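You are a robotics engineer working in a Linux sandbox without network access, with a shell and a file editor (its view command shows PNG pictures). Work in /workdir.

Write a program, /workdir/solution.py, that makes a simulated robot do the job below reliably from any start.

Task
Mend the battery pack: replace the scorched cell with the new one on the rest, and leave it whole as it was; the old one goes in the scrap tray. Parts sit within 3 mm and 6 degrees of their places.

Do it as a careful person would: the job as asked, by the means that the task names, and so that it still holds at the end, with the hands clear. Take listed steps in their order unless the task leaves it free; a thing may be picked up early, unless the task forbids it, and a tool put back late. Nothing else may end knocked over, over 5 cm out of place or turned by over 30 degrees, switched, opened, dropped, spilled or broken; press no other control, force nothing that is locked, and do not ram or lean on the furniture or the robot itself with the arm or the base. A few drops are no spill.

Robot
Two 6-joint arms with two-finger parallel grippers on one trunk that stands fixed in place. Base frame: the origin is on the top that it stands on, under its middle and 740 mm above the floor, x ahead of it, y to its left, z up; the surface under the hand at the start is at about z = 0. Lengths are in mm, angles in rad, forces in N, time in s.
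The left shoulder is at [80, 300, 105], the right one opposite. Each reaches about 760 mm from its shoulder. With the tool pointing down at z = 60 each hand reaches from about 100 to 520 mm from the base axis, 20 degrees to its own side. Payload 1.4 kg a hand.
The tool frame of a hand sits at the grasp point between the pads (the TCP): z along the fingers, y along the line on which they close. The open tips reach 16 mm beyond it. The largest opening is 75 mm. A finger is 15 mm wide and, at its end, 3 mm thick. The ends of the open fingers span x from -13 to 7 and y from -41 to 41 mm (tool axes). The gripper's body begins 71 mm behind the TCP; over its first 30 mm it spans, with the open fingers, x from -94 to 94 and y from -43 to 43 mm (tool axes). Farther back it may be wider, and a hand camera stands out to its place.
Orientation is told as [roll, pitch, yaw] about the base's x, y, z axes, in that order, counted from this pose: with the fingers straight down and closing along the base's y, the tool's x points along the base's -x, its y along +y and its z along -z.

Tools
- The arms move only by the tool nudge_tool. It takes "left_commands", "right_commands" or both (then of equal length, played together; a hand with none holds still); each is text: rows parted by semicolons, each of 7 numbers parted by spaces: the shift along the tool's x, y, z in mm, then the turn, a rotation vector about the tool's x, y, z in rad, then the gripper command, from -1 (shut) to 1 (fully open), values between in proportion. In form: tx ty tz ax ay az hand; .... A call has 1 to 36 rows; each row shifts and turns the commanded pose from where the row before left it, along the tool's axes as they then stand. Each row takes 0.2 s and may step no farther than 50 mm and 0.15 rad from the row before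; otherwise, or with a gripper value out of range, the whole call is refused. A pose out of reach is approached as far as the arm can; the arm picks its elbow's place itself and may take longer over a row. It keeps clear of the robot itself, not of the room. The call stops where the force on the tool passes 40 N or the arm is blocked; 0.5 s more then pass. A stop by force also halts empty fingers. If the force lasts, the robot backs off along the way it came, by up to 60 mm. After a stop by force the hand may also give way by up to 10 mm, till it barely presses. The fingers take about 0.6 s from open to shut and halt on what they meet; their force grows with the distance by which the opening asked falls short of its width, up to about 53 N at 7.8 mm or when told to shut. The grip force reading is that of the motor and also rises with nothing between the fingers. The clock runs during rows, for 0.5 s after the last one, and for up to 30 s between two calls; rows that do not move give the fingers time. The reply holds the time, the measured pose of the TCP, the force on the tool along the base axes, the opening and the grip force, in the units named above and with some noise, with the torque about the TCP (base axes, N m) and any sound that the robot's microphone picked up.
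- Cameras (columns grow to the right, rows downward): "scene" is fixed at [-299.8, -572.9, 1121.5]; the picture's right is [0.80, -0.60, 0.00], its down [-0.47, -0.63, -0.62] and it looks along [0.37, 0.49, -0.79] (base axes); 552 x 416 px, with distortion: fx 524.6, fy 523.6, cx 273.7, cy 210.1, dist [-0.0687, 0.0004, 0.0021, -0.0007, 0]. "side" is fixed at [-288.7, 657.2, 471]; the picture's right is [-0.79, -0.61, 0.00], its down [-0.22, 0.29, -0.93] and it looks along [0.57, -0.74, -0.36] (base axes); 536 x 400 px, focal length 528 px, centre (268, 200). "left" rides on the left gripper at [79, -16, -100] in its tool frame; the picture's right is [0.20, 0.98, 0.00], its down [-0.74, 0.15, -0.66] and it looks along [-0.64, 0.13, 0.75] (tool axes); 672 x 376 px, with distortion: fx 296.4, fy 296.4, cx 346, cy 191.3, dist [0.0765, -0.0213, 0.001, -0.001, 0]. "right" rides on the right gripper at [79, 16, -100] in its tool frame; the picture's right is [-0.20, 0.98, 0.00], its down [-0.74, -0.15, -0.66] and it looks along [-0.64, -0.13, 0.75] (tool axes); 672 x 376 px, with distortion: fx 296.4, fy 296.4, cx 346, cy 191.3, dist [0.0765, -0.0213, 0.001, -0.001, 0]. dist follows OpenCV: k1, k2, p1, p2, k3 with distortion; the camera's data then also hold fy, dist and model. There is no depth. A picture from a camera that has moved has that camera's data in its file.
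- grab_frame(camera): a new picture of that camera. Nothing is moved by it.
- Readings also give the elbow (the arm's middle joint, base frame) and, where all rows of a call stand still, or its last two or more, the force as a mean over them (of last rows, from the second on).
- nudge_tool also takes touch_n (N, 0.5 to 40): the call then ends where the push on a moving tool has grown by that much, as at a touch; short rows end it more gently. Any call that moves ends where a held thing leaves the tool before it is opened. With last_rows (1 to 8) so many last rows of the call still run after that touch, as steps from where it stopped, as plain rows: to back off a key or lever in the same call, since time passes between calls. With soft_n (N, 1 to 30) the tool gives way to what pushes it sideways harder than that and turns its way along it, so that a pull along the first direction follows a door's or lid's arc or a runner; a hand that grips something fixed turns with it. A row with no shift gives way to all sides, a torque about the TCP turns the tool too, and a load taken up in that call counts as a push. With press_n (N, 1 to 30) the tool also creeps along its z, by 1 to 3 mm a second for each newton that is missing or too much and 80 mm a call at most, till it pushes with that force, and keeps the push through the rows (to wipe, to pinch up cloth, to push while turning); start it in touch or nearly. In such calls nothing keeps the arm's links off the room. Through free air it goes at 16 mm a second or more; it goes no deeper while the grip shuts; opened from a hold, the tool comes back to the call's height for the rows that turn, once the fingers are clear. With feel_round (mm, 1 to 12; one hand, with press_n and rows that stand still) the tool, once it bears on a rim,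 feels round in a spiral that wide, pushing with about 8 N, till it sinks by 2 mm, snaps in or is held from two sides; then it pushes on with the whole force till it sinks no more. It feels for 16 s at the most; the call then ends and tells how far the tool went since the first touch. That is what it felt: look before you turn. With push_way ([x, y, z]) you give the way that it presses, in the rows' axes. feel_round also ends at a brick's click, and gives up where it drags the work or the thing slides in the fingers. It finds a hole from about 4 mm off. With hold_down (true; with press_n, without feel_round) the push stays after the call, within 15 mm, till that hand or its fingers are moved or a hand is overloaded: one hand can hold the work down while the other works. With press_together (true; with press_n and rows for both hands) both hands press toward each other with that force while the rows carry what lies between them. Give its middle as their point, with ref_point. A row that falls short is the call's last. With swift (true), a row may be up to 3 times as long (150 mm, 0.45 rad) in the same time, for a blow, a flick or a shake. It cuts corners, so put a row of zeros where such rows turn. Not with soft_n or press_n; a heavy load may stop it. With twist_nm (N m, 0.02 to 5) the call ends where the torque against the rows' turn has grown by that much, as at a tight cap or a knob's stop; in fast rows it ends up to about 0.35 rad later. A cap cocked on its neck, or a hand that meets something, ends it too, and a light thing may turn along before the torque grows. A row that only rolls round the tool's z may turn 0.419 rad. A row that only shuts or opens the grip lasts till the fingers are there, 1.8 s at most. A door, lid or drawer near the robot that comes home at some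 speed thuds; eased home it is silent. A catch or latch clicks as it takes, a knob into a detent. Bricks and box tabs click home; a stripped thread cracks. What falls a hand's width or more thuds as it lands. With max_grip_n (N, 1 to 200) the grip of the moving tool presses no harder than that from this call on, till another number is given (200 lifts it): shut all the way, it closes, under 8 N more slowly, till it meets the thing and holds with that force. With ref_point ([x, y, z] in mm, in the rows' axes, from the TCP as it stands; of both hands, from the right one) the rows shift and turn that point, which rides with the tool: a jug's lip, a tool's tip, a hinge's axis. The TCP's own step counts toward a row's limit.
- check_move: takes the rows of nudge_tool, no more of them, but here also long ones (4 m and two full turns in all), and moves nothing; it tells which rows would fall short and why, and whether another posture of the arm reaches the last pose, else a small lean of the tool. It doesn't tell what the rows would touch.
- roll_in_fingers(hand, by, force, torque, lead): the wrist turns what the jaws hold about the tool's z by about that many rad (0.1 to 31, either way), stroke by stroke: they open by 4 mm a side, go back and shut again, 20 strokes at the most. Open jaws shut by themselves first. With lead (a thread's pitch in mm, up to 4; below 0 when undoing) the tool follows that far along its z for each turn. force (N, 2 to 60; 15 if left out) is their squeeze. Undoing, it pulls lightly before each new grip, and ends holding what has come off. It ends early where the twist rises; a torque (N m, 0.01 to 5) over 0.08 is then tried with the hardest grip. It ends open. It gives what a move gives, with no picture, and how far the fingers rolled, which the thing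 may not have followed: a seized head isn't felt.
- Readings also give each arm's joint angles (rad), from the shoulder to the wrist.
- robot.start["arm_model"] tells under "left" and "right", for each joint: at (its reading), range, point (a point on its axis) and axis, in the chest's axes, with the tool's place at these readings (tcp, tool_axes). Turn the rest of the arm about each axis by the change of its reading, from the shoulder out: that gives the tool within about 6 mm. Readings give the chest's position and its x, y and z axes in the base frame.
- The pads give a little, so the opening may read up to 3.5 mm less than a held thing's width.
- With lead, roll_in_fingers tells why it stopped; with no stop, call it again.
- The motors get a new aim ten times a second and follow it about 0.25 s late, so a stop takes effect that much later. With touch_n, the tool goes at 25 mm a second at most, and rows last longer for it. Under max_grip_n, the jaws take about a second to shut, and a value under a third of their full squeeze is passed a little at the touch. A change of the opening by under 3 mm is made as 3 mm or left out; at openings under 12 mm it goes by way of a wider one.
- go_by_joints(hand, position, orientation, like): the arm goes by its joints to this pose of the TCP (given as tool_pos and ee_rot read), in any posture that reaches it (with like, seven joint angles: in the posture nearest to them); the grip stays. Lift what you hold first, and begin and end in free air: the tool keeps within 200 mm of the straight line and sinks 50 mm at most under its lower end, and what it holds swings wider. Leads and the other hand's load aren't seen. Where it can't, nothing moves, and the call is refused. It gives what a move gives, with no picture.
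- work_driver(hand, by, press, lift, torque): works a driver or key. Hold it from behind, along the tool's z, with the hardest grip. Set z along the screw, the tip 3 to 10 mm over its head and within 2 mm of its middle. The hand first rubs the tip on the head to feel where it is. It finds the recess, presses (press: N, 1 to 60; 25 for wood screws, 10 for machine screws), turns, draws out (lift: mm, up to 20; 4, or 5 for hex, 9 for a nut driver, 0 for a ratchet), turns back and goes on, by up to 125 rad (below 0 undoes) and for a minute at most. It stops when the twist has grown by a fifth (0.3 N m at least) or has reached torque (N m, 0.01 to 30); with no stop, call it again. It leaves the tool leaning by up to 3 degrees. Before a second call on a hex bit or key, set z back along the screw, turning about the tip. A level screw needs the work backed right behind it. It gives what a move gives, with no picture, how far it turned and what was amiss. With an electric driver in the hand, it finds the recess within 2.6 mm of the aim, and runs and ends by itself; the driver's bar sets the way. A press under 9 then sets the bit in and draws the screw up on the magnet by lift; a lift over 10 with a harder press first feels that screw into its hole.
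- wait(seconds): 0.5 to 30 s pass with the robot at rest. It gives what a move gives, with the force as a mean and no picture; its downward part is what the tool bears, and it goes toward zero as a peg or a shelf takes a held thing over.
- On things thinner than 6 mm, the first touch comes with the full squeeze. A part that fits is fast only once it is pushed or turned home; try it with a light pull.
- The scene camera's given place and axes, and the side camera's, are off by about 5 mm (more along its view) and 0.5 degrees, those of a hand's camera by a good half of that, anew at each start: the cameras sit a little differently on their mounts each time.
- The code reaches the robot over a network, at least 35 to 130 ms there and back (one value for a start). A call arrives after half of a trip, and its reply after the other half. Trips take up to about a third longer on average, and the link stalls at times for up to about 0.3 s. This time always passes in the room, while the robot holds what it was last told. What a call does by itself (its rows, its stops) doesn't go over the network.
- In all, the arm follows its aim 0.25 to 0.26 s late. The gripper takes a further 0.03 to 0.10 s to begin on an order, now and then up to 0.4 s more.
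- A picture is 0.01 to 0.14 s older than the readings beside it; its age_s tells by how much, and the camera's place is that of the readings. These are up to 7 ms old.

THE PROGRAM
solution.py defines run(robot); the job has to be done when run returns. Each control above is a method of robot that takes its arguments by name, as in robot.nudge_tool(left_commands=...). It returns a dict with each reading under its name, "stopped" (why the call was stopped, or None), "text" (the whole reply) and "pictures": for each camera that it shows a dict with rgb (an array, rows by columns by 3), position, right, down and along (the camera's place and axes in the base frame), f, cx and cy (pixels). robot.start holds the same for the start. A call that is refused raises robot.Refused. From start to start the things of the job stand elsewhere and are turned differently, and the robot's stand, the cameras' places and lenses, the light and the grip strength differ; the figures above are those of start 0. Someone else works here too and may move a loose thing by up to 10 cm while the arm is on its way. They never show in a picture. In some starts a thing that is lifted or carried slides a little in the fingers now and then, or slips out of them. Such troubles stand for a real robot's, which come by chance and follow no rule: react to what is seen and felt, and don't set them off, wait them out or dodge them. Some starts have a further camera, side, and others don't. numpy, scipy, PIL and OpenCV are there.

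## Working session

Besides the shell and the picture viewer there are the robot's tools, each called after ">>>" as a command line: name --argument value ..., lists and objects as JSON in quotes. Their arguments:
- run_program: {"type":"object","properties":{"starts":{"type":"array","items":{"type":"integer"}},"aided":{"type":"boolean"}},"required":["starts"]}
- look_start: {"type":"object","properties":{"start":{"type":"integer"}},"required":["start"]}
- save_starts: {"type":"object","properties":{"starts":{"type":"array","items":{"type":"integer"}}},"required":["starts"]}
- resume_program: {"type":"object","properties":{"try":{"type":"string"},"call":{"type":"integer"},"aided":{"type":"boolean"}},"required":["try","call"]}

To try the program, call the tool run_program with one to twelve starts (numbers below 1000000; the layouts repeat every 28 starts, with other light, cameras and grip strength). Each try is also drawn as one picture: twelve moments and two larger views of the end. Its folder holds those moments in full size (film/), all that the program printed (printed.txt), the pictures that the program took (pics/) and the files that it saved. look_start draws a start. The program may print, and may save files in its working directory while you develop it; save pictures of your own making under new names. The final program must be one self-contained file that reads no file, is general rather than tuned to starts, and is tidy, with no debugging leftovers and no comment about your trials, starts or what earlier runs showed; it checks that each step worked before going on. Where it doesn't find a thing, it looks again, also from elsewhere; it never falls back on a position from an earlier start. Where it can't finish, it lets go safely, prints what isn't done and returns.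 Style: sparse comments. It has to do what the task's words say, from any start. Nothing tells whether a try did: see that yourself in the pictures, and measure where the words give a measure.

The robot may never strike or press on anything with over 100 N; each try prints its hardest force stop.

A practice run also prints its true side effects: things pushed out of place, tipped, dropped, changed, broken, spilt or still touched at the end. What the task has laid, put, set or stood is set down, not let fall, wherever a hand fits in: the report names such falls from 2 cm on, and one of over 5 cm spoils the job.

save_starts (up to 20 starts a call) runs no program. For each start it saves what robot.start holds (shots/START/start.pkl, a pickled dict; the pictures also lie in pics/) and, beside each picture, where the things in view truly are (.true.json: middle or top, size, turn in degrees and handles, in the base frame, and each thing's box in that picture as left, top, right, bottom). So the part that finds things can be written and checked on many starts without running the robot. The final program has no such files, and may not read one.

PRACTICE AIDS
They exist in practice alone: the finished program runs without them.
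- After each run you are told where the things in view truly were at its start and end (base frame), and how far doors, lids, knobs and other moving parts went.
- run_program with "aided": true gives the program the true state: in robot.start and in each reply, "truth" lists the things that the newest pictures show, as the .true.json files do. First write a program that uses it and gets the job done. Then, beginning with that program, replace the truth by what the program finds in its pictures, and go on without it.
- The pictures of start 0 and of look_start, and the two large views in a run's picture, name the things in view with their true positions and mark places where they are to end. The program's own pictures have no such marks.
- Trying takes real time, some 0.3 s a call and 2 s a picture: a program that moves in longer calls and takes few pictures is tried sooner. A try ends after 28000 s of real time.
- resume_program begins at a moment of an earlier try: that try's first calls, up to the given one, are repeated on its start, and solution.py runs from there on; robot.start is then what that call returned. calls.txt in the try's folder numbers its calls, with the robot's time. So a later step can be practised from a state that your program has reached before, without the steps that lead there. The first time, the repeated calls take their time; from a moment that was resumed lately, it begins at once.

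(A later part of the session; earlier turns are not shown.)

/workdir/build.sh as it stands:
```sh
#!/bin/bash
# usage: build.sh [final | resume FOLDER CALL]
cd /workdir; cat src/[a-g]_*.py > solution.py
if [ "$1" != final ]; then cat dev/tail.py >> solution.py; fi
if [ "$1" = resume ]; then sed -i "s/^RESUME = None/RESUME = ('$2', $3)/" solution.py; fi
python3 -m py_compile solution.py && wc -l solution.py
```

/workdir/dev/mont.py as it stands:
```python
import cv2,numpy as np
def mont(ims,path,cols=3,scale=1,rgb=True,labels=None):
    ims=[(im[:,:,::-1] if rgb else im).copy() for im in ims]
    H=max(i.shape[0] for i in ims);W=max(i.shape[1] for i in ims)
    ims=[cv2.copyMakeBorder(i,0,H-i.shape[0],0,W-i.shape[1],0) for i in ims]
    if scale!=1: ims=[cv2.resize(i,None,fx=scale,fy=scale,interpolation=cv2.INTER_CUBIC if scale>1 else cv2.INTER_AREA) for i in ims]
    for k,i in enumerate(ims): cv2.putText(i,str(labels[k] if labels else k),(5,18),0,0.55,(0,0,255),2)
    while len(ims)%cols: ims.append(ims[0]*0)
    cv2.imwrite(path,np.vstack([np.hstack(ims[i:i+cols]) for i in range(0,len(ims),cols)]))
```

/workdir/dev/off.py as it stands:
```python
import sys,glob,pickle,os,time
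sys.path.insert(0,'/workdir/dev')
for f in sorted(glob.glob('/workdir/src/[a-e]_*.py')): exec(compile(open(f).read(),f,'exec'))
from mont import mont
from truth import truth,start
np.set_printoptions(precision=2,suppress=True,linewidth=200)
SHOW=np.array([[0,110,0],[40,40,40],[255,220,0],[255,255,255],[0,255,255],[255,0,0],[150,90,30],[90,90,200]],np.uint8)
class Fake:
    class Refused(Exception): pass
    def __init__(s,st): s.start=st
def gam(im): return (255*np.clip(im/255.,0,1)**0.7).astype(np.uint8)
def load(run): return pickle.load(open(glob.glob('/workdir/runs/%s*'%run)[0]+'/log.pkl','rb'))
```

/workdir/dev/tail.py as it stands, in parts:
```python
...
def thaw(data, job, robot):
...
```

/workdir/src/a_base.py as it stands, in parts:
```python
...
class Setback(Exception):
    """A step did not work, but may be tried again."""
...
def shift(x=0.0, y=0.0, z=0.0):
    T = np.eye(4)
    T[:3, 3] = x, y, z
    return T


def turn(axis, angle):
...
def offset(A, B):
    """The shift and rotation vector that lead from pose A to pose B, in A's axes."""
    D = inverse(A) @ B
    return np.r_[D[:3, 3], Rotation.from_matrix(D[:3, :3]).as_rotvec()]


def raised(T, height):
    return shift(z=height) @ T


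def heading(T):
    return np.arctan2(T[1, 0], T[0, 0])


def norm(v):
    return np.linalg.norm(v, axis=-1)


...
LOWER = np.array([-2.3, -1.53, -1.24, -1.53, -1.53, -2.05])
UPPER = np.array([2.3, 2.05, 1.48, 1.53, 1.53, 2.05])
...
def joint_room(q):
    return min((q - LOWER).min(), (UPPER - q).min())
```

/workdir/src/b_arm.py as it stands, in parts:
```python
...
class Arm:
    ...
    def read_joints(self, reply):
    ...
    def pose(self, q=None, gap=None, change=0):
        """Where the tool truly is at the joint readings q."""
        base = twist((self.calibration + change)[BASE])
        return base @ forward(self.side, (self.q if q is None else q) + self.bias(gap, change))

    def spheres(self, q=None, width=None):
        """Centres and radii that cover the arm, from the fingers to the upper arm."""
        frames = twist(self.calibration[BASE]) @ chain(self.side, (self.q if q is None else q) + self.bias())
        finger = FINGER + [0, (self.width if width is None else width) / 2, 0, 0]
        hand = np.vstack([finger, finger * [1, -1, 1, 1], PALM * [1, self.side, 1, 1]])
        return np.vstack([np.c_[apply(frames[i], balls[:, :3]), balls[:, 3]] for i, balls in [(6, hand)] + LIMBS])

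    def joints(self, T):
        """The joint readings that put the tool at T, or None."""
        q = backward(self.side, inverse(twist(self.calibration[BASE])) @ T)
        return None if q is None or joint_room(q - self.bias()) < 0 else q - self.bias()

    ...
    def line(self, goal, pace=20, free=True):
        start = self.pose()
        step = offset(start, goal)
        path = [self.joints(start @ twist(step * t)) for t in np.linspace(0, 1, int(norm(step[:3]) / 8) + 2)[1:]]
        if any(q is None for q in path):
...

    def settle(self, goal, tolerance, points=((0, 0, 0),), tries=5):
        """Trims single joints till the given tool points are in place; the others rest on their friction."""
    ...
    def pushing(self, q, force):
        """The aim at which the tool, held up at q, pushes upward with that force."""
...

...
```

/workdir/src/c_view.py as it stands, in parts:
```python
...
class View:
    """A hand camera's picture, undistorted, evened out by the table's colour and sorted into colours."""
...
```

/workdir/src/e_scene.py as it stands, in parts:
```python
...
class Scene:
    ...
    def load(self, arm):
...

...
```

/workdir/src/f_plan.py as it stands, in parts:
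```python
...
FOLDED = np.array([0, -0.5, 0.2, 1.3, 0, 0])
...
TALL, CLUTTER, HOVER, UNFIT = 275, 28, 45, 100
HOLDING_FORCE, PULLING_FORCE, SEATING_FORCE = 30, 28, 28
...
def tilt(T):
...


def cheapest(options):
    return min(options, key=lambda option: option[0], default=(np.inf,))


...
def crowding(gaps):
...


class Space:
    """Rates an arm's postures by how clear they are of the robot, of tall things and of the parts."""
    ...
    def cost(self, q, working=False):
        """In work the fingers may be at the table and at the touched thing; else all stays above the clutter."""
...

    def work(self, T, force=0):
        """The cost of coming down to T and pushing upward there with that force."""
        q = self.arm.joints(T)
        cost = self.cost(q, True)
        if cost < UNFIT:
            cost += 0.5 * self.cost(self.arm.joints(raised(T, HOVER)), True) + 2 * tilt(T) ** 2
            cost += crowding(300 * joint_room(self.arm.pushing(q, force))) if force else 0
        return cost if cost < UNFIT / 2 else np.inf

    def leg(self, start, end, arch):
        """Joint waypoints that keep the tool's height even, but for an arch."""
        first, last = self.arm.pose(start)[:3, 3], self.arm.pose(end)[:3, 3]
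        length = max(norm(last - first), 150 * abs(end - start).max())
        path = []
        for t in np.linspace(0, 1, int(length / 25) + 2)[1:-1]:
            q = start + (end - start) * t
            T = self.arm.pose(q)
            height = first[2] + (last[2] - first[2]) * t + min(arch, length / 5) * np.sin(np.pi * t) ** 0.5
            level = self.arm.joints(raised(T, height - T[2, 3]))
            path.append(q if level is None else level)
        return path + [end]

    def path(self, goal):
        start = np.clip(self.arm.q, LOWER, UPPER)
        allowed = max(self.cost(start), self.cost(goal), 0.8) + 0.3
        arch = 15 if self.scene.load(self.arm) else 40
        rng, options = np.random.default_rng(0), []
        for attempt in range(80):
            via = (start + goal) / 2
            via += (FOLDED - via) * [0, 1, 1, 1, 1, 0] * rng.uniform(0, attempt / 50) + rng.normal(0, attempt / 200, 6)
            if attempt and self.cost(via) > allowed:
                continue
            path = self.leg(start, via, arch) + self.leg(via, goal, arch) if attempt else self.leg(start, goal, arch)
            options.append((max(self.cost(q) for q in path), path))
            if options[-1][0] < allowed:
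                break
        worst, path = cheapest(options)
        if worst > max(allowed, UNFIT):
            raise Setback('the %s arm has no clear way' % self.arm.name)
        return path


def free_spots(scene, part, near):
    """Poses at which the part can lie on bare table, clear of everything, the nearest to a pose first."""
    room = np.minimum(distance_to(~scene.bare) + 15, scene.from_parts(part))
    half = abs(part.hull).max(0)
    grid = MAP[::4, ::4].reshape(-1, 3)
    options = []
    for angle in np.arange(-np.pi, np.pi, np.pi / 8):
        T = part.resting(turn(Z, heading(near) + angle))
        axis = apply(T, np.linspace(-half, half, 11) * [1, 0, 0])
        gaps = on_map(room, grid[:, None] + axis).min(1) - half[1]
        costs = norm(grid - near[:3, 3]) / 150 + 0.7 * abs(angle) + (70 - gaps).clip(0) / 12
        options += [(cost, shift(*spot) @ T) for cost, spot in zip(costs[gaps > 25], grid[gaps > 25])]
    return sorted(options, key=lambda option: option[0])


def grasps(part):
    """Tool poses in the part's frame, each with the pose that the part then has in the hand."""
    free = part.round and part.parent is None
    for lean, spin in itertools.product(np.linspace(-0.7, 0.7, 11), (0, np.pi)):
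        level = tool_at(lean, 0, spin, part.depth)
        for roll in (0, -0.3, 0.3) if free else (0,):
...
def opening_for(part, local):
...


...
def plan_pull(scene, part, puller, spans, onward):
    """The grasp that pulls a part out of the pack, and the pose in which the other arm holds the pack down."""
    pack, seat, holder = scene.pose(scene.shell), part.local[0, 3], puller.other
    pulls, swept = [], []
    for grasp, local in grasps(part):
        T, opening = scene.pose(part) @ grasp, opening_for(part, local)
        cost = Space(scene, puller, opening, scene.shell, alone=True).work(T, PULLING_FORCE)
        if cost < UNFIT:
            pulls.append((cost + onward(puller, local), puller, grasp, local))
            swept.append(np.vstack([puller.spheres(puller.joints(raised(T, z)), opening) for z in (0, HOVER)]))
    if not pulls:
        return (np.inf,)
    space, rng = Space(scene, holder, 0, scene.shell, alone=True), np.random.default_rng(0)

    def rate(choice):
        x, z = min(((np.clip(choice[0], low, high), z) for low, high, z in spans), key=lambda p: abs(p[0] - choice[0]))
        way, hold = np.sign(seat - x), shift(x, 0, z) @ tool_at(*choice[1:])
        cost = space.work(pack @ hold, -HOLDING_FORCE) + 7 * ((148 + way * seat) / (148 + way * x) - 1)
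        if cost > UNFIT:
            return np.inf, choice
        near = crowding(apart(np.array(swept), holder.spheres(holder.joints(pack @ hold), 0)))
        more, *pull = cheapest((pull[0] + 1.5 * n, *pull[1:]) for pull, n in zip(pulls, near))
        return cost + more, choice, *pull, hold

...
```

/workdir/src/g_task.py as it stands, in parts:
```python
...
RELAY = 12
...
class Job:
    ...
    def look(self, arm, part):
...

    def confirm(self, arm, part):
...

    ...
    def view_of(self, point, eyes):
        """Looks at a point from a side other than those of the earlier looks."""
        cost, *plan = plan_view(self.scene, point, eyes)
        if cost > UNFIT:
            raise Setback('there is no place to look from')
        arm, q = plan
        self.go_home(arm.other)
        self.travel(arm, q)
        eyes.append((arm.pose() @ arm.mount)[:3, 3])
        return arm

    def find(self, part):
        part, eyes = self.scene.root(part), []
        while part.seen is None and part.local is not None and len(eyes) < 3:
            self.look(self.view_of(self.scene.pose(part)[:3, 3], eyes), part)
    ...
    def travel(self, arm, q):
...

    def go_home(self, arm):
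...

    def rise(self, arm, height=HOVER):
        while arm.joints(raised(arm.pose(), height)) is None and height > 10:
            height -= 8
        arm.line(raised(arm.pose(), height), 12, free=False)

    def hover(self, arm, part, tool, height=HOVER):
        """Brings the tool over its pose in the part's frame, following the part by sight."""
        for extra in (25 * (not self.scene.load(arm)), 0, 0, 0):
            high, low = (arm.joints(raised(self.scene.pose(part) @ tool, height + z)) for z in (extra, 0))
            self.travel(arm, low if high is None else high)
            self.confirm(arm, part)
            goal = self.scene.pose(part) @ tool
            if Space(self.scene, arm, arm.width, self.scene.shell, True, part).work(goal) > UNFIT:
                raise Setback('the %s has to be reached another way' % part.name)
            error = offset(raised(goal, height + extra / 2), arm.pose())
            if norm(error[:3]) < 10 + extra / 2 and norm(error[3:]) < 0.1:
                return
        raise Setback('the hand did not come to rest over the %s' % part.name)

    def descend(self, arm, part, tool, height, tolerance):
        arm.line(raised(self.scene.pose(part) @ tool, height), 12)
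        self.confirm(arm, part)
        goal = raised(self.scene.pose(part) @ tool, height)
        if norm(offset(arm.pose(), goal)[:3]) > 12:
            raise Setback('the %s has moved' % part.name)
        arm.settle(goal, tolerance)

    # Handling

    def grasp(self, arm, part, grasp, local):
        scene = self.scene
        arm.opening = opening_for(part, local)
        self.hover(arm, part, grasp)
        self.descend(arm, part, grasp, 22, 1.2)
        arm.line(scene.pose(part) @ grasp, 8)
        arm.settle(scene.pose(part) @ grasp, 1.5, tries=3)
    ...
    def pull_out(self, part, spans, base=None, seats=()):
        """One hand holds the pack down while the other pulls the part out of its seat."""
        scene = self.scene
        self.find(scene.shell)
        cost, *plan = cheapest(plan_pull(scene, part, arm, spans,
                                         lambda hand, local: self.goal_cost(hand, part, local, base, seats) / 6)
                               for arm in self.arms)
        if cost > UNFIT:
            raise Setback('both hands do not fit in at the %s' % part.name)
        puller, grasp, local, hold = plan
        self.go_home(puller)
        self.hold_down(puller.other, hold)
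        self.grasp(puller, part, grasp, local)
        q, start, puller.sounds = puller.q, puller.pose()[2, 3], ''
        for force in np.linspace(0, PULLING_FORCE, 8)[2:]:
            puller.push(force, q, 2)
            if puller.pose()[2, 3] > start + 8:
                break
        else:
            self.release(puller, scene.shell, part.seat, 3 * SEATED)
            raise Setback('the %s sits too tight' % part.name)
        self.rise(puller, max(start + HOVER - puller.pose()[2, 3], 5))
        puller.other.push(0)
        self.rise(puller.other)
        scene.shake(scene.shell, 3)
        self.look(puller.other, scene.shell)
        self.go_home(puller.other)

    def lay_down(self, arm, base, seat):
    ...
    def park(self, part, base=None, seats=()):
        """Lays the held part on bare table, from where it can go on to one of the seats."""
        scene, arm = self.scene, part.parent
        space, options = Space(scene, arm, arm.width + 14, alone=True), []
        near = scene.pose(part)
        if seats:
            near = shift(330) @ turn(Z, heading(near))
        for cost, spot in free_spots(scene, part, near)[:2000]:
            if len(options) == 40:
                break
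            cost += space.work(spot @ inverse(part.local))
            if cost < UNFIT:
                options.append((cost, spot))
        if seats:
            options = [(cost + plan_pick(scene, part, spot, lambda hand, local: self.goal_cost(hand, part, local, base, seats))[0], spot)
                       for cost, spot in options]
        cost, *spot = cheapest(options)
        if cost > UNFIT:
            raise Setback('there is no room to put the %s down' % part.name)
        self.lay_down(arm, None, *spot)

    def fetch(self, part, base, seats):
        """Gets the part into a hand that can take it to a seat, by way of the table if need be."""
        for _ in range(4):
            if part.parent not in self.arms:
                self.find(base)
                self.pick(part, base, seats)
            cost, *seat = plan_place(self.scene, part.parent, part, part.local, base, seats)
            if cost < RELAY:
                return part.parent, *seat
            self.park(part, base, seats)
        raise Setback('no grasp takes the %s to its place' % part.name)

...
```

```bash
cd /workdir; python3 - <<'E'
p='src/f_plan.py'; s=open(p).read()
old=s[s.index("    def path(self, goal):"):s.index("def free_spots")]
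s=s.replace(old,'''    def path(self, goal):
        """The direct way if it is clear, else one from two trees that grow out of both ends till they meet."""
        start = np.clip(self.arm.q, LOWER, UPPER)
        ends, limit = [(q, self.cost(q)) for q in (start, goal)], 1.2
        if ends[1][1] > max(UNFIT, ends[0][1]):
            raise Setback('there is no room for the %s arm' % self.arm.name)

        def clear(q):
            return self.cost(q) < max([limit] + [cost + 0.4 for end, cost in ends if abs(q - end).max() < 0.35])

        def run(a, b, arch=0):
            return list(itertools.takewhile(clear, self.leg(a, b, arch)))

        def direct(a, b):
            legs = (run(a, b, arch) for arch in (15 if self.scene.load(self.arm) else 40, 0))
            return next((leg for leg in legs if leg and leg[-1] is b), None)

        route, trees, rng = direct(start, goal), ([[start]], [[goal]]), np.random.default_rng(0)
        if route:
            return route
        for limit in np.geomspace(1.2, 3, 400):
            target = np.array([start, goal, FOLDED]).T @ rng.dirichlet([0.4, 0.4, 0.15])
            target = np.clip(target + rng.normal(0, rng.uniform(0.05, 0.4), 6), LOWER, UPPER)
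            met = []
            for tree in trees:
                branch = min(tree, key=lambda branch: norm(branch[-1] - target))
                leg = run(branch[-1], target)
                tree += [branch + leg[:n + 1] for n in range(len(leg))]
                met += [tree[-1]] if leg and leg[-1] is target else []
            if len(met) == 2:
                stops, route = met[0] + met[1][-2::-1], [start]
                while len(stops) > 1:
                    legs = ((n, direct(stops[0], stops[n])) for n in range(len(stops) - 1, 1, -2))
                    n, leg = next((found for found in legs if found[1]), (1, stops[1:2]))
                    stops, route = stops[n:], route + leg
                return route[1:]
        raise Setback('the %s arm has no clear way' % self.arm.name)


''')
s=s.replace("(70 - gaps).clip(0) / 12","(60 - gaps).clip(0) / 12")
open(p,'w').write(s)
p='src/g_task.py'; s=open(p).read()
old=s[s.index("    def rise(self"):s.index("    def hover(self")]
s=s.replace(old,'''    def rise(self, arm, height=HOVER):
        """Lifts a load straight up, or draws empty fingers back, as far as the arm's reach allows."""
        T = arm.pose()
        ways = [[0, 0, 1]] if self.scene.load(arm) else [-T[:3, 2] / max(-T[2, 2], 0.6), [0, 0, 1]]
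        goals = (shift(*np.multiply(way, height * share)) @ T for share in (1, 0.8, 0.6, 0.4) for way in ways)
        arm.line(next((goal for goal in goals if arm.joints(goal) is not None), T), 12, free=False)

''')
s=s.replace("""        self.look(puller.other, scene.shell)
        self.go_home(puller.other)
""","""        self.look(puller.other, scene.shell)
""")
s=s.replace("""        space, options = Space(scene, arm, arm.width + 14, alone=True), []
        near = scene.pose(part)
        if seats:
            near = shift(330) @ turn(Z, heading(near))
""","""        self.go_home(arm.other)
        space, options = Space(scene, arm, arm.width + 14, alone=True), []
        near = scene.pose(part)
        if seats:
            near = shift(330) @ turn(Z, heading(near))
        elif part in scene.clips:
            near = scene.pose(scene.shell) @ shift(2.2 * part.seat[0, 3])
""")
s=s.replace("""            if cost < RELAY:
                return part.parent, *seat
""","""            if cost < RELAY:
                self.go_home(part.parent.other)
                return part.parent, *seat
""")
open(p,'w').write(s)
E
python3 dev/p2.py "range(0,14)" > /tmp/a.txt & python3 dev/p2.py "range(14,28)" > /tmp/b.txt; wait; cat /tmp/a.txt /tmp/b.txt | grep -v mended | cut -c1-330
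```

```text
0 10s cpu, 210s moving cli:l(-16,+0) >210,150 cli:r(+40,+0) >250,-330 lid:l(+8,+0) >370,350 sco:r(+32,+0) >300,-164 new:l(+8,+0) lid:l(+8,+0) cli:l(-8,+0) cli:r(+8,+0)
1 18s cpu, 204s moving cli:l(-24,+0) >190,130 cli:r(-0,+0) [path 1.5s 1.0] >210,-150 lid:r(-0,+0) >490,-390 [path 0.5s 1.1] sco:r(+8,+0) >286,-288 new:l(+16,+0) lid:r(-8,+0) [path 0.8s 1.6] cli:r(+8,+0) cli:r(+0,+0)
2 13s cpu, 195s moving cli:l(-40,+0) >210,50 cli:r(-16,+0) [path 0.6s 1.0] >290,-230 lid:r(+0,+0) >190,-210 sco:r(-16,+0) [path 0.9s 0.6] >391,-379 new:r(-17,+16) lid:r(+0,+0) cli:r(+0,+0) cli:r(-8,+0)
3 14s cpu, 210s moving cli:r(+0,+0) >250,-230 cli:r(-0,+0) >350,-290 lid:r(-0,+0) >370,-410 sco:r(-0,+0) [path 1.0s 1.2] >494,-271 new:l(-24,+0) lid:r(-0,+0) cli:r(-0,+0) cli:r(-8,+0)
4 17s cpu, 199s moving cli:l(-40,+0) >230,90 cli:r(+8,+0) [path 1.4s 0.6] >190,-170 lid:r(+0,+0) >390,-110 sco:r(-8,+0) [path 0.9s 0.5] >333,-389 new:r(+0,-17) lid:r(+0,+0) cli:l(-8,+0) cli:r(+0,+0)
5 6s cpu, 201s moving cli:l(+16,+0) >390,350 cli:l(+40,+0) >230,390 lid:l(+8,+0) >250,150 sco:l(-40,+0) >218,37 new:l(-0,+17) lid:l(+8,+0) cli:l(+24,+0) cli:l(+0,+0)
6 11s cpu, 194s moving cli:l(-40,+0) >170,30 cli:r(+32,+0) >350,-390 lid:r(+0,+0) >450,-310 sco:l(-32,+0) >369,-66 new:l(-8,+0) lid:r(+0,+0) cli:r(+0,+0) cli:r(-0,+0)
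7 7s cpu, 201s moving cli:l(+8,+0) >390,310 cli:r(+16,+0) >310,90 lid:l(+8,+0) >350,410 sco:l(-0,+0) >152,39 new:l(-17,+16) lid:l(+0,+0) cli:l(+16,+0) cli:l(+16,+0)
8 12s cpu, 227s moving cli:l(-16,+0) >490,350 cli:r(+24,+0) >510,-210 lid:l(-16,+0) >270,30 sco:r(-24,+0) >357,-220 new:l(-0,+0) >370,-30 new:r(-8,+0) lid:l(-16,+0) cli:l(-0,+0) cli:r(+8,+0)
9 16s cpu, 226s moving cli:l(-32,+0) >190,130 cli:r(+8,+0) [path 0.8s 0.8] >450,-270 lid:l(-8,+0) >350,310 [path 0.9s 1.3] sco:r(+8,+0) [path 0.5s 109.6] >278,-229 new:l(-32,+0) lid:l(-8,+0) [path 0.6s 1.3] cli:l(-16,+0) cli:r(+8,+0)
10 13s cpu, 206s moving cli:l(+0,+0) >450,190 cli:r(+32,+0) >210,-390 lid:r(+0,+0) >150,-10 sco:r(+32,+0) >325,-386 new:r(+16,+0) lid:r(+0,+0) cli:l(-8,+0) cli:r(+0,+0)
11 5s cpu, 199s moving cli:l(-24,+0) >270,390 cli:l(-16,+0) >350,30 lid:l(-8,+0) >250,-10 sco:l(-24,+0) >454,-89 new:l(-8,+0) lid:l(-8,+0) cli:l(-0,+0) cli:l(-24,+0)
12 13s cpu, 213s moving cli:l(+16,+0) >370,130 cli:r(+40,+0) >250,-210 lid:r(+8,+0) >210,50 sco:r(-16,+0) >388,-283 new:l(+8,+0) lid:r(+8,+0) cli:l(+8,+0) cli:r(+0,+0)
Trying again to take off a clip: there is no room for the right arm.
Trying again to take off a clip: there is no room for the right arm.
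Trying again to take off a clip: there is no room for the right arm.
Trying again to take off a clip: there is no room for the right arm.
Trying again to take off a clip: there is no room for the right arm.
Trying again to take off a clip: there is no room for the right arm.
Trying again to take off a clip: there is no room for the right arm.
Trying again to take off a clip: there is no room for the right arm.
Not done: take off a clip.
13 30s cpu, 95s moving cli:l(+0,+0) [path 1.1s 109.3] >370,330 cli:r(+40,+0) cli:r(+40,+0) cli:r(+40,+0) cli:r(+40,+0) cli:r(+40,+0) cli:r(+40,+0) cli:r(+40,+0) cli:r(+40,+0)
Trying again to put the clip aside: the left arm has no clear way.
Trying again to put the clip aside: the left arm has no clear way.
Trying again to put the clip aside: the left arm has no clear way.
Trying again to put the clip aside: the left arm has no clear way.
Trying again to put the clip aside: the left arm has no clear way.
Trying again to put the clip aside: the left arm has no clear way.
Trying again to put the clip aside: the left arm has no clear way.
Trying again to put the clip aside: the left arm has no clear way.
(arm)
    ~~~~~~~~~~~~^^^^^
  File "/workdir/src/g_task.py", line 115, in go_home
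    self.travel(arm, mirrored(arm, HOME))
    ~~~~~~~~~~~^^^^^^^^^^^^^^^^^^^^^^^^^^
  File "/workdir/src/g_task.py", line 108, in travel
    arm.follow(Space(self.scene, arm, max(arm.width, arm.opening)).path(q), 25 if self.scene.load(arm) else 38)
               ~~~~~~~~~~~~~~~~~~~~~~~~~~~~~~~~~~~~~~~~~~~~~~~~~~~~~~~~^^^
  File "/workdir/dev/p2.py", line 35, in path
    t=time.time(); p=p0(s,goal); w=max(s.cost(q) for q in p)
                     ~~^^^^^^^^
  File "/workdir/src/f_plan.py", line 135, in path
    raise Setback('the %s arm has no clear way' % self.arm.name)
Setback: the left arm has no clear way

14 38s cpu, 48s moving cli:l(-8,+0) >210,10 cli:r(-16,+0)
15 13s cpu, 198s moving cli:l(-32,+0) >270,110 cli:r(+32,+0) >370,-270 lid:r(+0,+0) >170,10 sco:r(-0,+0) [path 1.7s 1.1] >354,-490 new:r(-0,+0) lid:r(+0,+0) cli:r(+8,+0) cli:r(+16,+0)
16 10s cpu, 211s moving cli:r(+8,+0) >410,30 cli:r(+24,+0) >370,-410 lid:r(+0,+0) >510,-230 sco:r(+0,+0) >211,-339 new:r(-0,+0) >290,10 new:r(+0,+0) lid:r(+8,+0) cli:r(+16,+0) cli:r(+0,+0)
17 15s cpu, 191s moving cli:l(-32,+0) >210,70 cli:r(+16,+0) >370,-310 lid:r(+0,+0) >450,-90 sco:r(+0,+0) [path 1.7s 108.5] >286,-439 new:r(+16,+0) lid:r(+0,+0) cli:r(+0,+0) cli:r(+8,+0)
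18 9s cpu, 221s moving cli:r(+8,+0) >270,10 cli:r(+24,+0) >150,-130 lid:r(+0,+0) >350,-230 sco:r(+8,+0) >353,-374 new:l(-8,+0) >210,110 new:r(+8,+0) lid:r(+0,+0) cli:r(+8,+0) cli:r(+0,+0)
19 12s cpu, 203s moving cli:l(-16,+0) >230,390 cli:l(-16,+0) [path 0.8s 1.6] >250,-150 lid:l(-0,+0) >410,270 sco:l(-16,+0) [path 1.4s 1.2] >172,12 new:l(-16,+0) lid:l(-0,+0) cli:l(-0,+0) cli:l(-16,+0)
20 6s cpu, 201s moving cli:l(-32,+0) >470,330 cli:r(+40,+0) >470,-170 lid:l(-16,+0) >390,90 sco:l(+8,+0) >236,-136 new:l(-0,+0) lid:l(-8,+0) cli:l(+0,+0) cli:r(+16,+0)
Trying again to put the clip aside: the right arm has no clear way.
Trying again to put the clip aside: the right arm has no clear way.
Trying again to put the clip aside: the right arm has no clear way.
Trying again to put the clip aside: the right arm has no clear way.
Trying again to put the clip aside: the right arm has no clear way.
Trying again to put the clip aside: the right arm has no clear way.
Trying again to put the clip aside: the right arm has no clear way.
Trying again to put the clip aside: the right arm has no clear way.
Not done: put the clip aside.
21 27s cpu, 29s moving cli:l(+16,+0) [path 0.1s 105.1]
22 8s cpu, 193s moving cli:l(-40,+0) >330,-90 cli:r(+24,+0) >330,-330 lid:r(+0,+0) >230,-10 sco:r(+24,+0) >405,-453 new:r(-0,+0) lid:r(+0,+0) cli:r(+0,+0) cli:r(+0,+0)
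23 15s cpu, 204s moving cli:l(+8,+0) [path 1.0s 0.8] >510,170 cli:r(+40,+0) >70,-110 lid:r(+0,+0) >210,70 sco:r(+32,+0) >250,-239 new:l(+8,+0) lid:l(-0,+0) cli:l(+16,+0) cli:r(+0,+0)
24 13s cpu, 214s moving cli:l(-40,+0) >210,150 cli:r(+40,+0) >290,-150 lid:l(-8,+0) >410,210 sco:r(+32,+0) >306,-298 new:r(+24,+0) lid:l(-8,+0) cli:l(-0,+0) cli:r(+0,+0)
25 15s cpu, 209s moving cli:l(-16,+0) >170,110 cli:r(+24,+0) >270,-310 lid:r(+0,+0) >350,-30 sco:r(+0,+0) >397,-297 new:l(+8,+17) lid:r(+0,+0) cli:l(-8,+0) cli:r(-0,+0)
26 12s cpu, 200s moving cli:l(-40,+0) >230,110 cli:r(+40,+0) >250,-270 lid:l(-0,+0) >330,130 sco:r(+24,+0) >369,-202 new:l(-8,+0) lid:l(-0,+0) cli:l(-0,+0) cli:r(+0,+0)
27 9s cpu, 210s moving cli:l(-32,+0) >470,210 cli:r(+24,+0) >410,-370 lid:r(+0,+0) >190,30 sco:r(-24,+0) >239,-152 new:r(-0,+17) lid:r(+0,+0) cli:l(-16,+0) cli:r(+24,+0)
```

```bash
cd /workdir; python3 - <<'E'
p='src/f_plan.py'; s=open(p).read()
s=s.replace('''def cheapest(options):''','''def backed(T, height):
    """The tool drawn back along its fingers till it is about that much higher."""
    return T @ shift(z=-height / max(-T[2, 2], 0.6))


def cheapest(options):''')
old=s[s.index("    def work(self, T, force=0):"):s.index("    def leg(self")]
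s=s.replace(old,'''    def work(self, T, force=0, exits=(backed, raised)):
        """The cost of reaching T, pushing upward there with that force, and leaving by the exits."""
        q = self.arm.joints(T)
        cost = self.cost(q, True) + 2 * tilt(T) ** 2
        if force and cost < UNFIT:
            cost += crowding(300 * joint_room(self.arm.pushing(q, force)))
        for leave in exits:
            if cost < UNFIT / 2:
                cost += 0.5 * self.cost(self.arm.joints(leave(T, HOVER)))
        return cost if cost < UNFIT / 2 else np.inf

    def swept(self, T, exits):
        poses = [T] + [leave(T, HOVER) for leave in exits]
        return np.vstack([self.arm.spheres(self.arm.joints(pose), self.width) for pose in poses])

''')
s=s.replace("""        T, opening = scene.pose(part) @ grasp, opening_for(part, local)
        cost = Space(scene, puller, opening, scene.shell, alone=True).work(T, PULLING_FORCE)
""","""        space = Space(scene, puller, opening_for(part, local), scene.shell, alone=True)
        cost = space.work(scene.pose(part) @ grasp, PULLING_FORCE)
""").replace("swept.append(np.vstack([puller.spheres(puller.joints(raised(T, z)), opening) for z in (0, HOVER)]))","swept.append(space.swept(scene.pose(part) @ grasp, (backed, raised)))")
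s=s.replace("space.work(pack @ hold, -HOLDING_FORCE) +","space.work(pack @ hold, -HOLDING_FORCE, [backed]) +").replace("holder.spheres(holder.joints(pack @ hold), 0)","space.swept(pack @ hold, [backed])")
open(p,'w').write(s)
p='src/g_task.py'; s=open(p).read()
old=s[s.index("    def rise(self"):s.index("    # Handling")]
s=s.replace(old,'''    def over(self, arm, T, height):
        """A load comes and goes straight up and down, an empty hand along its fingers."""
        return (raised if self.scene.load(arm) else backed)(T, height)

    def rise(self, arm, height=HOVER):
        goals = (self.over(arm, arm.pose(), height * share) for share in (1, 0.8, 0.6, 0.4))
        arm.line(next((goal for goal in goals if arm.joints(goal) is not None), arm.pose()), 12, free=False)

    def hover(self, arm, part, tool, height=HOVER):
        """Brings the tool over its pose in the part's frame, following the part by sight."""
        scene = self.scene
        high = arm.joints(self.over(arm, scene.pose(part) @ tool, height + 25))
        extra = 25 * (not scene.load(arm) and Space(scene, arm, arm.opening).cost(high) < 2)
        for _ in range(4):
            self.travel(arm, arm.joints(self.over(arm, scene.pose(part) @ tool, height + extra)))
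            self.confirm(arm, part)
            goal = scene.pose(part) @ tool
            if Space(scene, arm, arm.width, scene.shell, True, part).work(goal, exits=()) > UNFIT:
                raise Setback('the %s has to be reached another way' % part.name)
            error = offset(self.over(arm, goal, height + extra), arm.pose())
            if norm(error[:3]) < 12 and norm(error[3:]) < 0.1:
                return
        raise Setback('the hand did not come to rest over the %s' % part.name)

    def descend(self, arm, part, tool, height, tolerance):
        arm.line(self.over(arm, self.scene.pose(part) @ tool, height), 12)
        self.confirm(arm, part)
        goal = self.over(arm, self.scene.pose(part) @ tool, height)
        if norm(offset(arm.pose(), goal)[:3]) > 12:
            raise Setback('the %s has moved' % part.name)
        arm.settle(goal, tolerance)

''')
open(p,'w').write(s)
E
python3 dev/p2.py "range(0,14)" 1 > /tmp/a.txt & python3 dev/p2.py "range(14,28)" 1 > /tmp/b.txt; wait; cat /tmp/a.txt /tmp/b.txt | grep -v mended | uniq | grep -E "Trying|Not|Setback|10[0-9]\.|Error" | cut -c1-250
```

```text
Trying again to put in the new cell: the new cell is out of reach.
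Trying again to put in the new cell: there is no place to look from.
Not done: put in the new cell.
Trying again to take off a clip: there is no room for the left arm.
Not done: take off a clip.
```

```bash
cd /workdir; grep -A1 "Not done" /tmp/a.txt /tmp/b.txt | cut -c1-200; ./build.sh
```

```text
/tmp/b.txt:Not done: put in the new cell.
/tmp/b.txt-21 13s cpu, 128s moving cli:l(+16,+0) >550,150 cli:r(+24,+0) >310,170 lid:l(+8,+0) >390,270 sco:l(+0,+0) >350,-98
--
/tmp/b.txt:Not done: take off a clip.
/tmp/b.txt-25 21s cpu, 68s moving cli:l(-16,+0) cli:l(-16,+0) cli:l(-16,+0) cli:l(-16,+0) cli:l(-16,+0) cli:l(-16,+0) cli:l(-16,+0) cli:l(-16,+0)
1659 solution.py
```

>>> run_program --starts '[1]' --aided true

```text
start 1: the program ran to its end; ended at 214 s after 76 calls; force stops 0; side effects: none; picture: runs/027_start1/film.png
truly, at the start (base frame, mm): battery shell middle [221.0, -15.0, 8.0], turned -35.0 degrees; cell middle [72.0, 129.0, 9.0], turned 25.0 degrees; battery lid middle [217.0, -20.0, 15.0], turned -35.0 degrees; lid clip middle [132.0, 39.0, 15.0], turned -35.0 degrees; lid clip middle [303.0, -79.0, 15.0], turned -35.0 degrees; scrap tray top [286.0, -288.0, 4.0], turned -125.0 degrees; scrap tray middle [286.0, -288.0, 14.0], turned -125.0 degrees; rest middle [270.0, 260.0, 7.0], turned -90.0 degrees; leaflet middle [523.0, -34.0, 133.0], turned -89.0 degrees; orange keycap middle [231.0, 522.0, 12.0], turned -90.0 degrees; switch plate middle [350.0, 580.0, 16.0], turned -90.0 degrees; thumb nut middle [290.0, 580.0, 12.0], turned 0.0 degrees; keycap board middle [265.0, 580.0, 7.0], turned -90.0 degrees; red keycap middle [173.0, 522.0, 12.0], turned -90.0 degrees; purple keycap middle [231.0, 580.0, 12.0], turned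 -90.0 degrees; blue keycap middle [173.0, 580.0, 12.0], turned -90.0 degrees
truly, at the end (base frame, mm): battery shell middle [271.0, 70.0, 8.0], turned -16.0 degrees; cell middle [72.0, 129.0, 9.0], turned 25.0 degrees; battery lid middle [269.0, 64.0, 15.0], turned -16.0 degrees; lid clip middle [169.0, 92.0, 15.0], turned -16.0 degrees; lid clip middle [369.0, 36.0, 15.0], turned -16.0 degrees; scrap tray top [286.0, -288.0, 4.0], turned -125.0 degrees; rest middle [270.0, 260.0, 7.0], turned -90.0 degrees; scrap tray middle [286.0, -288.0, 14.0], turned -125.0 degrees
Trying again to take off a clip: the left hand was held up.
Trying again to take off a clip: the left hand was held up.
Trying again to take off a clip: the pack is not where it was.
Trying again to take off a clip: the pack is not where it was.
Trying again to take off a clip: the pack is not where it was.
Trying again to take off a clip: the pack is not where it was.
Trying again to take off a clip: the pack is not where it was.
Trying again to take off a clip: the pack is not where it was.
Not done: take off a clip.
```

```bash
cd /workdir/runs/027_start1; cut -c1-190 notes.txt | head -70; ls | head -50 | tr '\n' ' '
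```

```text
  0   0.0 survey . .
 22  64.4 STEP take off a clip
 22  64.4 pull_out clip .
 22  64.4 find pack
 24  70.9   look r pack OK [ -4.  -17.3  12.3] [-0.9  0.2 -0.3] lid+clip+clip 0.90 0.2s
 25  79.5 hold_down left T(-28,-5,38|-130,t40)
 25  79.5 hover left pack T(-28,-5,38|-130,t40)
 28  88.7   look l pack OK [ 31.3  -2.  -15.3] [ 0.2 -2.  -0.5] lid+clip+clip 0.93; scra 1.00 0.5s
 30  90.6   look l pack OK [ 1.1 -2.2 -0.2] [ 0.1 -0.2 -0.1] lid+clip+clip 0.88; scra 1.00 0.1s
 30  90.6 descend left pack T(-28,-5,38|-130,t40) 12 1.2
 32  93.5   look l pack OK [-0.3 -4.7  1.1] [0.3 0.2 0.5] lid+clip+clip 0.83; scra 0.95 0.2s
 34  95.7   settle True [ 1.1  0.3 -0.9] [ 0.5  0.2 -0.4]
 36 100.8   ! nudge_tool stopped in row 11 (left hand): the arm was blocked (hand on something outside); the commanded pose is now the measured one None 
 36 100.8 SETBACK the left hand was held up
 36 100.8 recover
 38 103.6 STEP take off a clip
 38 103.6 pull_out clip .
 38 103.6 find pack
 38 103.6 hold_down left T(-66,-9,34|47,t57)
 38 103.6 hover left pack T(-66,-9,34|47,t57)
 41 119.6   look l pack OK [-8.9  6.   7. ] [ 0.4  1.8 -2. ] lid+clip 0.73 0.2s
 43 121.3   look l pack OK [-0.6  0.5  1.4] [0.1 0.2 0. ] lid+clip 0.77 0.1s
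 43 121.3 descend left pack T(-66,-9,34|47,t57) 12 1.2
 45 124.5   look l pack OK [ 7.1 -8.5  4.4] [ 0.5 -0.9 -1.1] lid+clip 0.76; scra 0.94 0.2s
 47 126.8   settle True [-0.2  0.1 -0.6] [-0.1 -1.3 -0.2]
 49 132.1   ! nudge_tool stopped in row 11 (left hand): the arm was blocked; the commanded pose is now the measured one None 
 49 132.1 SETBACK the left hand was held up
 49 132.1 recover
 51 135.3 STEP take off a clip
 51 135.3 pull_out clip .
 51 135.3 find pack
 51 135.3 hold_down left T(-66,-8,34|48,t57)
 51 135.3 hover left pack T(-66,-8,34|48,t57)
 53 140.7   look l pack MISS [ 0.5 -0.4 -1.6] [-0.1 -0.3  0.2] scra 0.77 0.6s
 53 140.7 SETBACK the pack is not where it was
 53 140.7 recover
 53 140.7 STEP take off a clip
 53 140.7 pull_out clip .
 53 140.7 find pack
 54 145.9   ! nudge_tool None thud 
 56 150.1   look r pack OK [  -9.3 -100.1   -1.3] [ 0.7 -0.3 20.8] lid+clip+clip 0.75 0.4s
 57 157.9 hold_down left T(-62,4,32|-62,t62)
 57 157.9 hover left pack T(-62,4,32|-62,t62)
 59 161.9   look l pack MISS [-0.8 -0.5  0.5] [-0.1  0.3  0.1]  0.4s
 59 161.9 SETBACK the pack is not where it was
 59 161.9 recover
 59 161.9 STEP take off a clip
 59 161.9 pull_out clip .
 59 161.9 find pack
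 61 165.6   look l pack OK [16.6  3.  -0.9] [-0.1 -0.   0.5] lid+clip+clip 0.76 0.1s
 61 165.6 hold_down left T(-63,4,34|-61,t55)
 61 165.6 hover left pack T(-63,4,34|-61,t55)
 63 172.9   look l pack MISS [-0.3  0.4  0.2] [0.1 0.1 0. ]  0.5s
 63 172.9 SETBACK the pack is not where it was
 63 172.9 recover
 63 172.9 STEP take off a clip
 63 172.9 pull_out clip .
 63 172.9 find pack
 65 176.4   look l pack OK [ 1.  -1.  -1.1] [-0.1  0.1  0.3] lid+clip+clip 0.78 0.2s
 65 176.4 hold_down left T(-63,4,33|-63,t59)
 65 176.4 hover left pack T(-63,4,33|-63,t59)
 67 183.3   look l pack MISS [0.2 0.2 0.3] [ 0.1 -0.1  0. ]  0.6s
 67 183.3 SETBACK the pack is not where it was
 67 183.3 recover
 67 183.3 STEP take off a clip
 67 183.3 pull_out clip .
 67 183.3 find pack
 69 187.1   look l pack OK [-0.5 -0.4 -0.4] [-0.1  0.1 -0.1] lid+clip+clip 0.81 0.2s
 69 187.1 hold_down left T(-63,4,33|-63,t60)
 69 187.1 hover left pack T(-63,4,33|-63,t60)
calls.pkl calls.txt film film.png look_006.pkl look_008.pkl look_010.pkl look_012.pkl look_015.pkl look_017.pkl look_019.pkl look_021.pkl look_024.pkl look_028.pkl look_030.pkl look_032.pkl look_041.pkl look_043.pkl look_045.pkl look_053.pkl look_056.pkl look_059.pkl look_061.pkl look_063.pkl look_065.pkl look_067.pkl look_069.pkl look_071.pkl look_073.pkl look_075.pkl notes.txt ov_024.jpg ov_028.jpg ov_030.jpg ov_032.jpg ov_041.jpg ov_043.jpg ov_045.jpg ov_053.jpg ov_056.jpg ov_059.jpg ov_061.jpg ov_063.jpg ov_065.jpg ov_067.jpg ov_069.jpg ov_071.jpg ov_073.jpg ov_075.jpg pics 
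```

View /workdir/runs/027_start1/film.png

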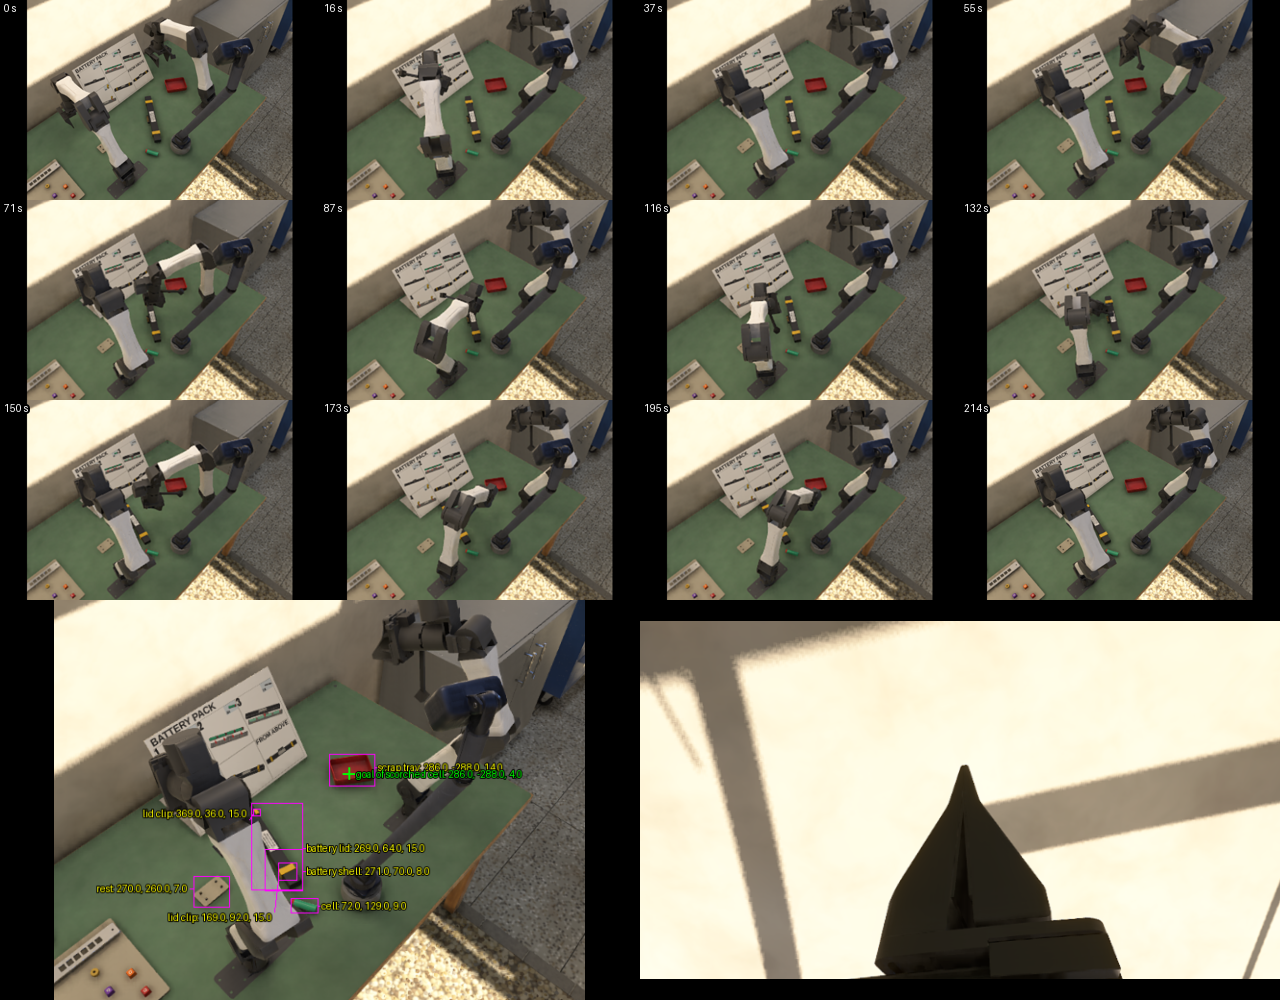

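```bash
cd /workdir; cat > dev/rv.py <<'E'
# helpers to look into a run
import sys,glob,pickle,os,time
sys.path.insert(0,'/workdir/dev')
for f in sorted(glob.glob('/workdir/src/[a-g]_*.py')): exec(compile(open(f).read(),f,'exec'))
exec(open('/workdir/dev/tail.py').read())
from mont import mont
np.set_printoptions(precision=2,suppress=True,linewidth=200)
def folder(run): return sorted(glob.glob('/workdir/runs/%s*'%run))[0]
def calls(run): return {n:(k,kw,out) for n,k,kw,out in pickle.load(open(folder(run)+'/calls.pkl','rb'))}
class Fake:
    class Refused(Exception): pass
    def __init__(s,st): s.start=st
def blank(run): R=Fake(pickle.load(open(folder(run)+'/start.pkl','rb'))); return Job(R)
def at_look(run,n):
    J=blank(run); st,name,pic,tr=pickle.load(open(folder(run)+'/look_%03d.pkl'%n,'rb')); thaw(st,J,J.robot); a=J.arms[name=='right']
    return J,J.scene,View(pic,a),tr
def at_step(run,n):
    J=blank(run); thaw(pickle.load(open(folder(run)+'/step_%03d.pkl'%n,'rb')),J,J.robot); return J
def ovs(run,ns,cols=2,sc=1): mont([cv2.imread(folder(run)+'/ov_%03d.jpg'%n)[...,::-1] for n in ns],'/workdir/v/a.png',cols,sc)
if __name__=='__main__' and len(sys.argv)>2: ns=eval(sys.argv[2]); ovs(sys.argv[1],ns,2 if len(ns)<=6 else 3,1 if len(ns)<=6 else .7)
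E
cat > /tmp/q.py <<'E'
exec(open('/workdir/dev/rv.py').read())
C=calls('027'); J=blank('027'); a=J.arms[0]
for n in (35,36,48,49):
    k,kw,out=C[n]; q=a.read_joints(out); print(n,q,out['left_force'],out['left_tool_pos'],out['t'])
    if n in(36,49):
        R=np.array([[float(x) for x in r.split()] for r in kw['left_commands'].split(';')]); print(R[:,:6].cumsum(0)[[0,4,9,10,-1]]); print(a.pushing(q0,-30)-q0); print(out['text'][:400])
    q0=q
for n in (24,28,30,32,41,43,45,53,56):
    J,S,v,tr=at_look('027',n); print(n,[(t['name'][8:],t['centre'],t['yaw']) for t in tr if 'lid' in t['name'] and 'clip' not in t['name']][:1],S.shell.local[:2,3],np.degrees(heading(S.shell.local)))
E
python3 /tmp/q.py; python3 dev/rv.py 027 "[30,32,43,45,53,63]"
```

```text
35 [-1.31  0.01  0.9  -0.04  0.24  1.67] [-1.4, 2.8, 2.9] [233.5, -36.3, 43.7] 97.5
36 [-1.32  0.    0.9  -0.03  0.23  1.66] [0.7, 2.5, 4.7] [229.3, -35.5, 42.7] 100.8
[[  -6.05  -20.44    3.48    0.07   -0.03    0.01]
 [ -27.77 -101.93   18.6     0.35   -0.12    0.01]
 [ -49.   -202.42   39.43    0.7    -0.22   -0.  ]
 [ -49.   -202.42   39.43    0.7    -0.22   -0.  ]
 [ -49.   -202.42   39.43    0.7    -0.22   -0.  ]]
[ 0.    0.14  0.14  0.46 -0.2  -0.09]
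t: 100.8
left_tool_pos: [229.3, -35.5, 42.7]
left_ee_rot: [0.693, 0.234, -2.815]
left_force: [0.7, 2.5, 4.7]
left_wrist_torque: [0.12, 0.01, -0.02]
left_gripper_width: 0.0
left_grasp_force: 45.3
left_joint angles: [1.318, 0.0, 0.0, 2.471, -0.026, 1.796, -1.665]
left_elbow: [65.0, 280.9, 369.1]
right_tool_pos: [239.5, -279.9, 434.8]
right_ee_rot: [0.03, -1.114, 0.075]
right_force: [0.4, -0.3, 0.5]

48 [-0.69  0.25  0.87 -0.49 -0.66 -1.34] [-2.3, 2.5, 2.5] [269.5, -49.9, 51.7] 128.8
49 [-0.69  0.25  0.88 -0.48 -0.65 -1.34] [-1.1, 1.3, 4.8] [269.2, -48.4, 48.9] 132.1
[[ -0.34  19.26   0.87  -0.06  -0.01  -0.03]
 [  0.22  97.64   5.76  -0.31  -0.05  -0.13]
 [  6.   197.38  14.79  -0.65  -0.07  -0.23]
 [  6.   197.38  14.79  -0.65  -0.07  -0.23]
 [  6.   197.38  14.79  -0.65  -0.07  -0.23]]
[0.   0.15 0.12 0.43 0.25 0.12]
t: 132.1
left_tool_pos: [269.2, -48.4, 48.9]
left_ee_rot: [-1.065, 0.169, 0.213]
left_force: [-1.1, 1.3, 4.8]
left_wrist_torque: [0.02, 0.08, -0.03]
left_gripper_width: 0.0
left_grasp_force: 45.7
left_joint angles: [0.693, 0.25, 0.0, 2.447, -0.482, 0.922, 1.337]
left_elbow: [126.1, 245.8, 361.0]
right_tool_pos: [239.7, -279.5, 434.6]
right_ee_rot: [0.03, -1.113, 0.078]
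right_force: [0.4, -2.7, 0.4
24 [('lid', [217.0, -20.0, 15.0], -35.0)] [208.91 -51.64] 147.21083258124784
28 [('lid', [217.0, -20.0, 15.0], -35.0)] [221.52 -39.9 ] 147.1325911738198
30 [('lid', [217.0, -20.0, 15.0], -35.0)] [202.99 -28.55] 147.5049790043236
32 [('lid', [217.0, -20.0, 15.0], -35.0)] [199.24 -28.76] 147.10499280108738
41 [('lid', [217.0, -20.0, 15.0], -35.0)] [196.45 -25.95] 147.48337030475142
43 [('lid', [217.0, -20.0, 15.0], -35.0)] [194.95 -32.91] 145.53509065645923
45 [('lid', [217.0, -20.0, 15.0], -35.0)] [195.65 -33.58] 145.53758262670698
53 [('lid', [196.0, 56.0, 49.0], -18.0)] [200.63 -28.45] 145.07315284420866
56 [('lid', [269.0, 64.0, 15.0], -16.0)] [200.95 -28.51] 145.09335226475298
```

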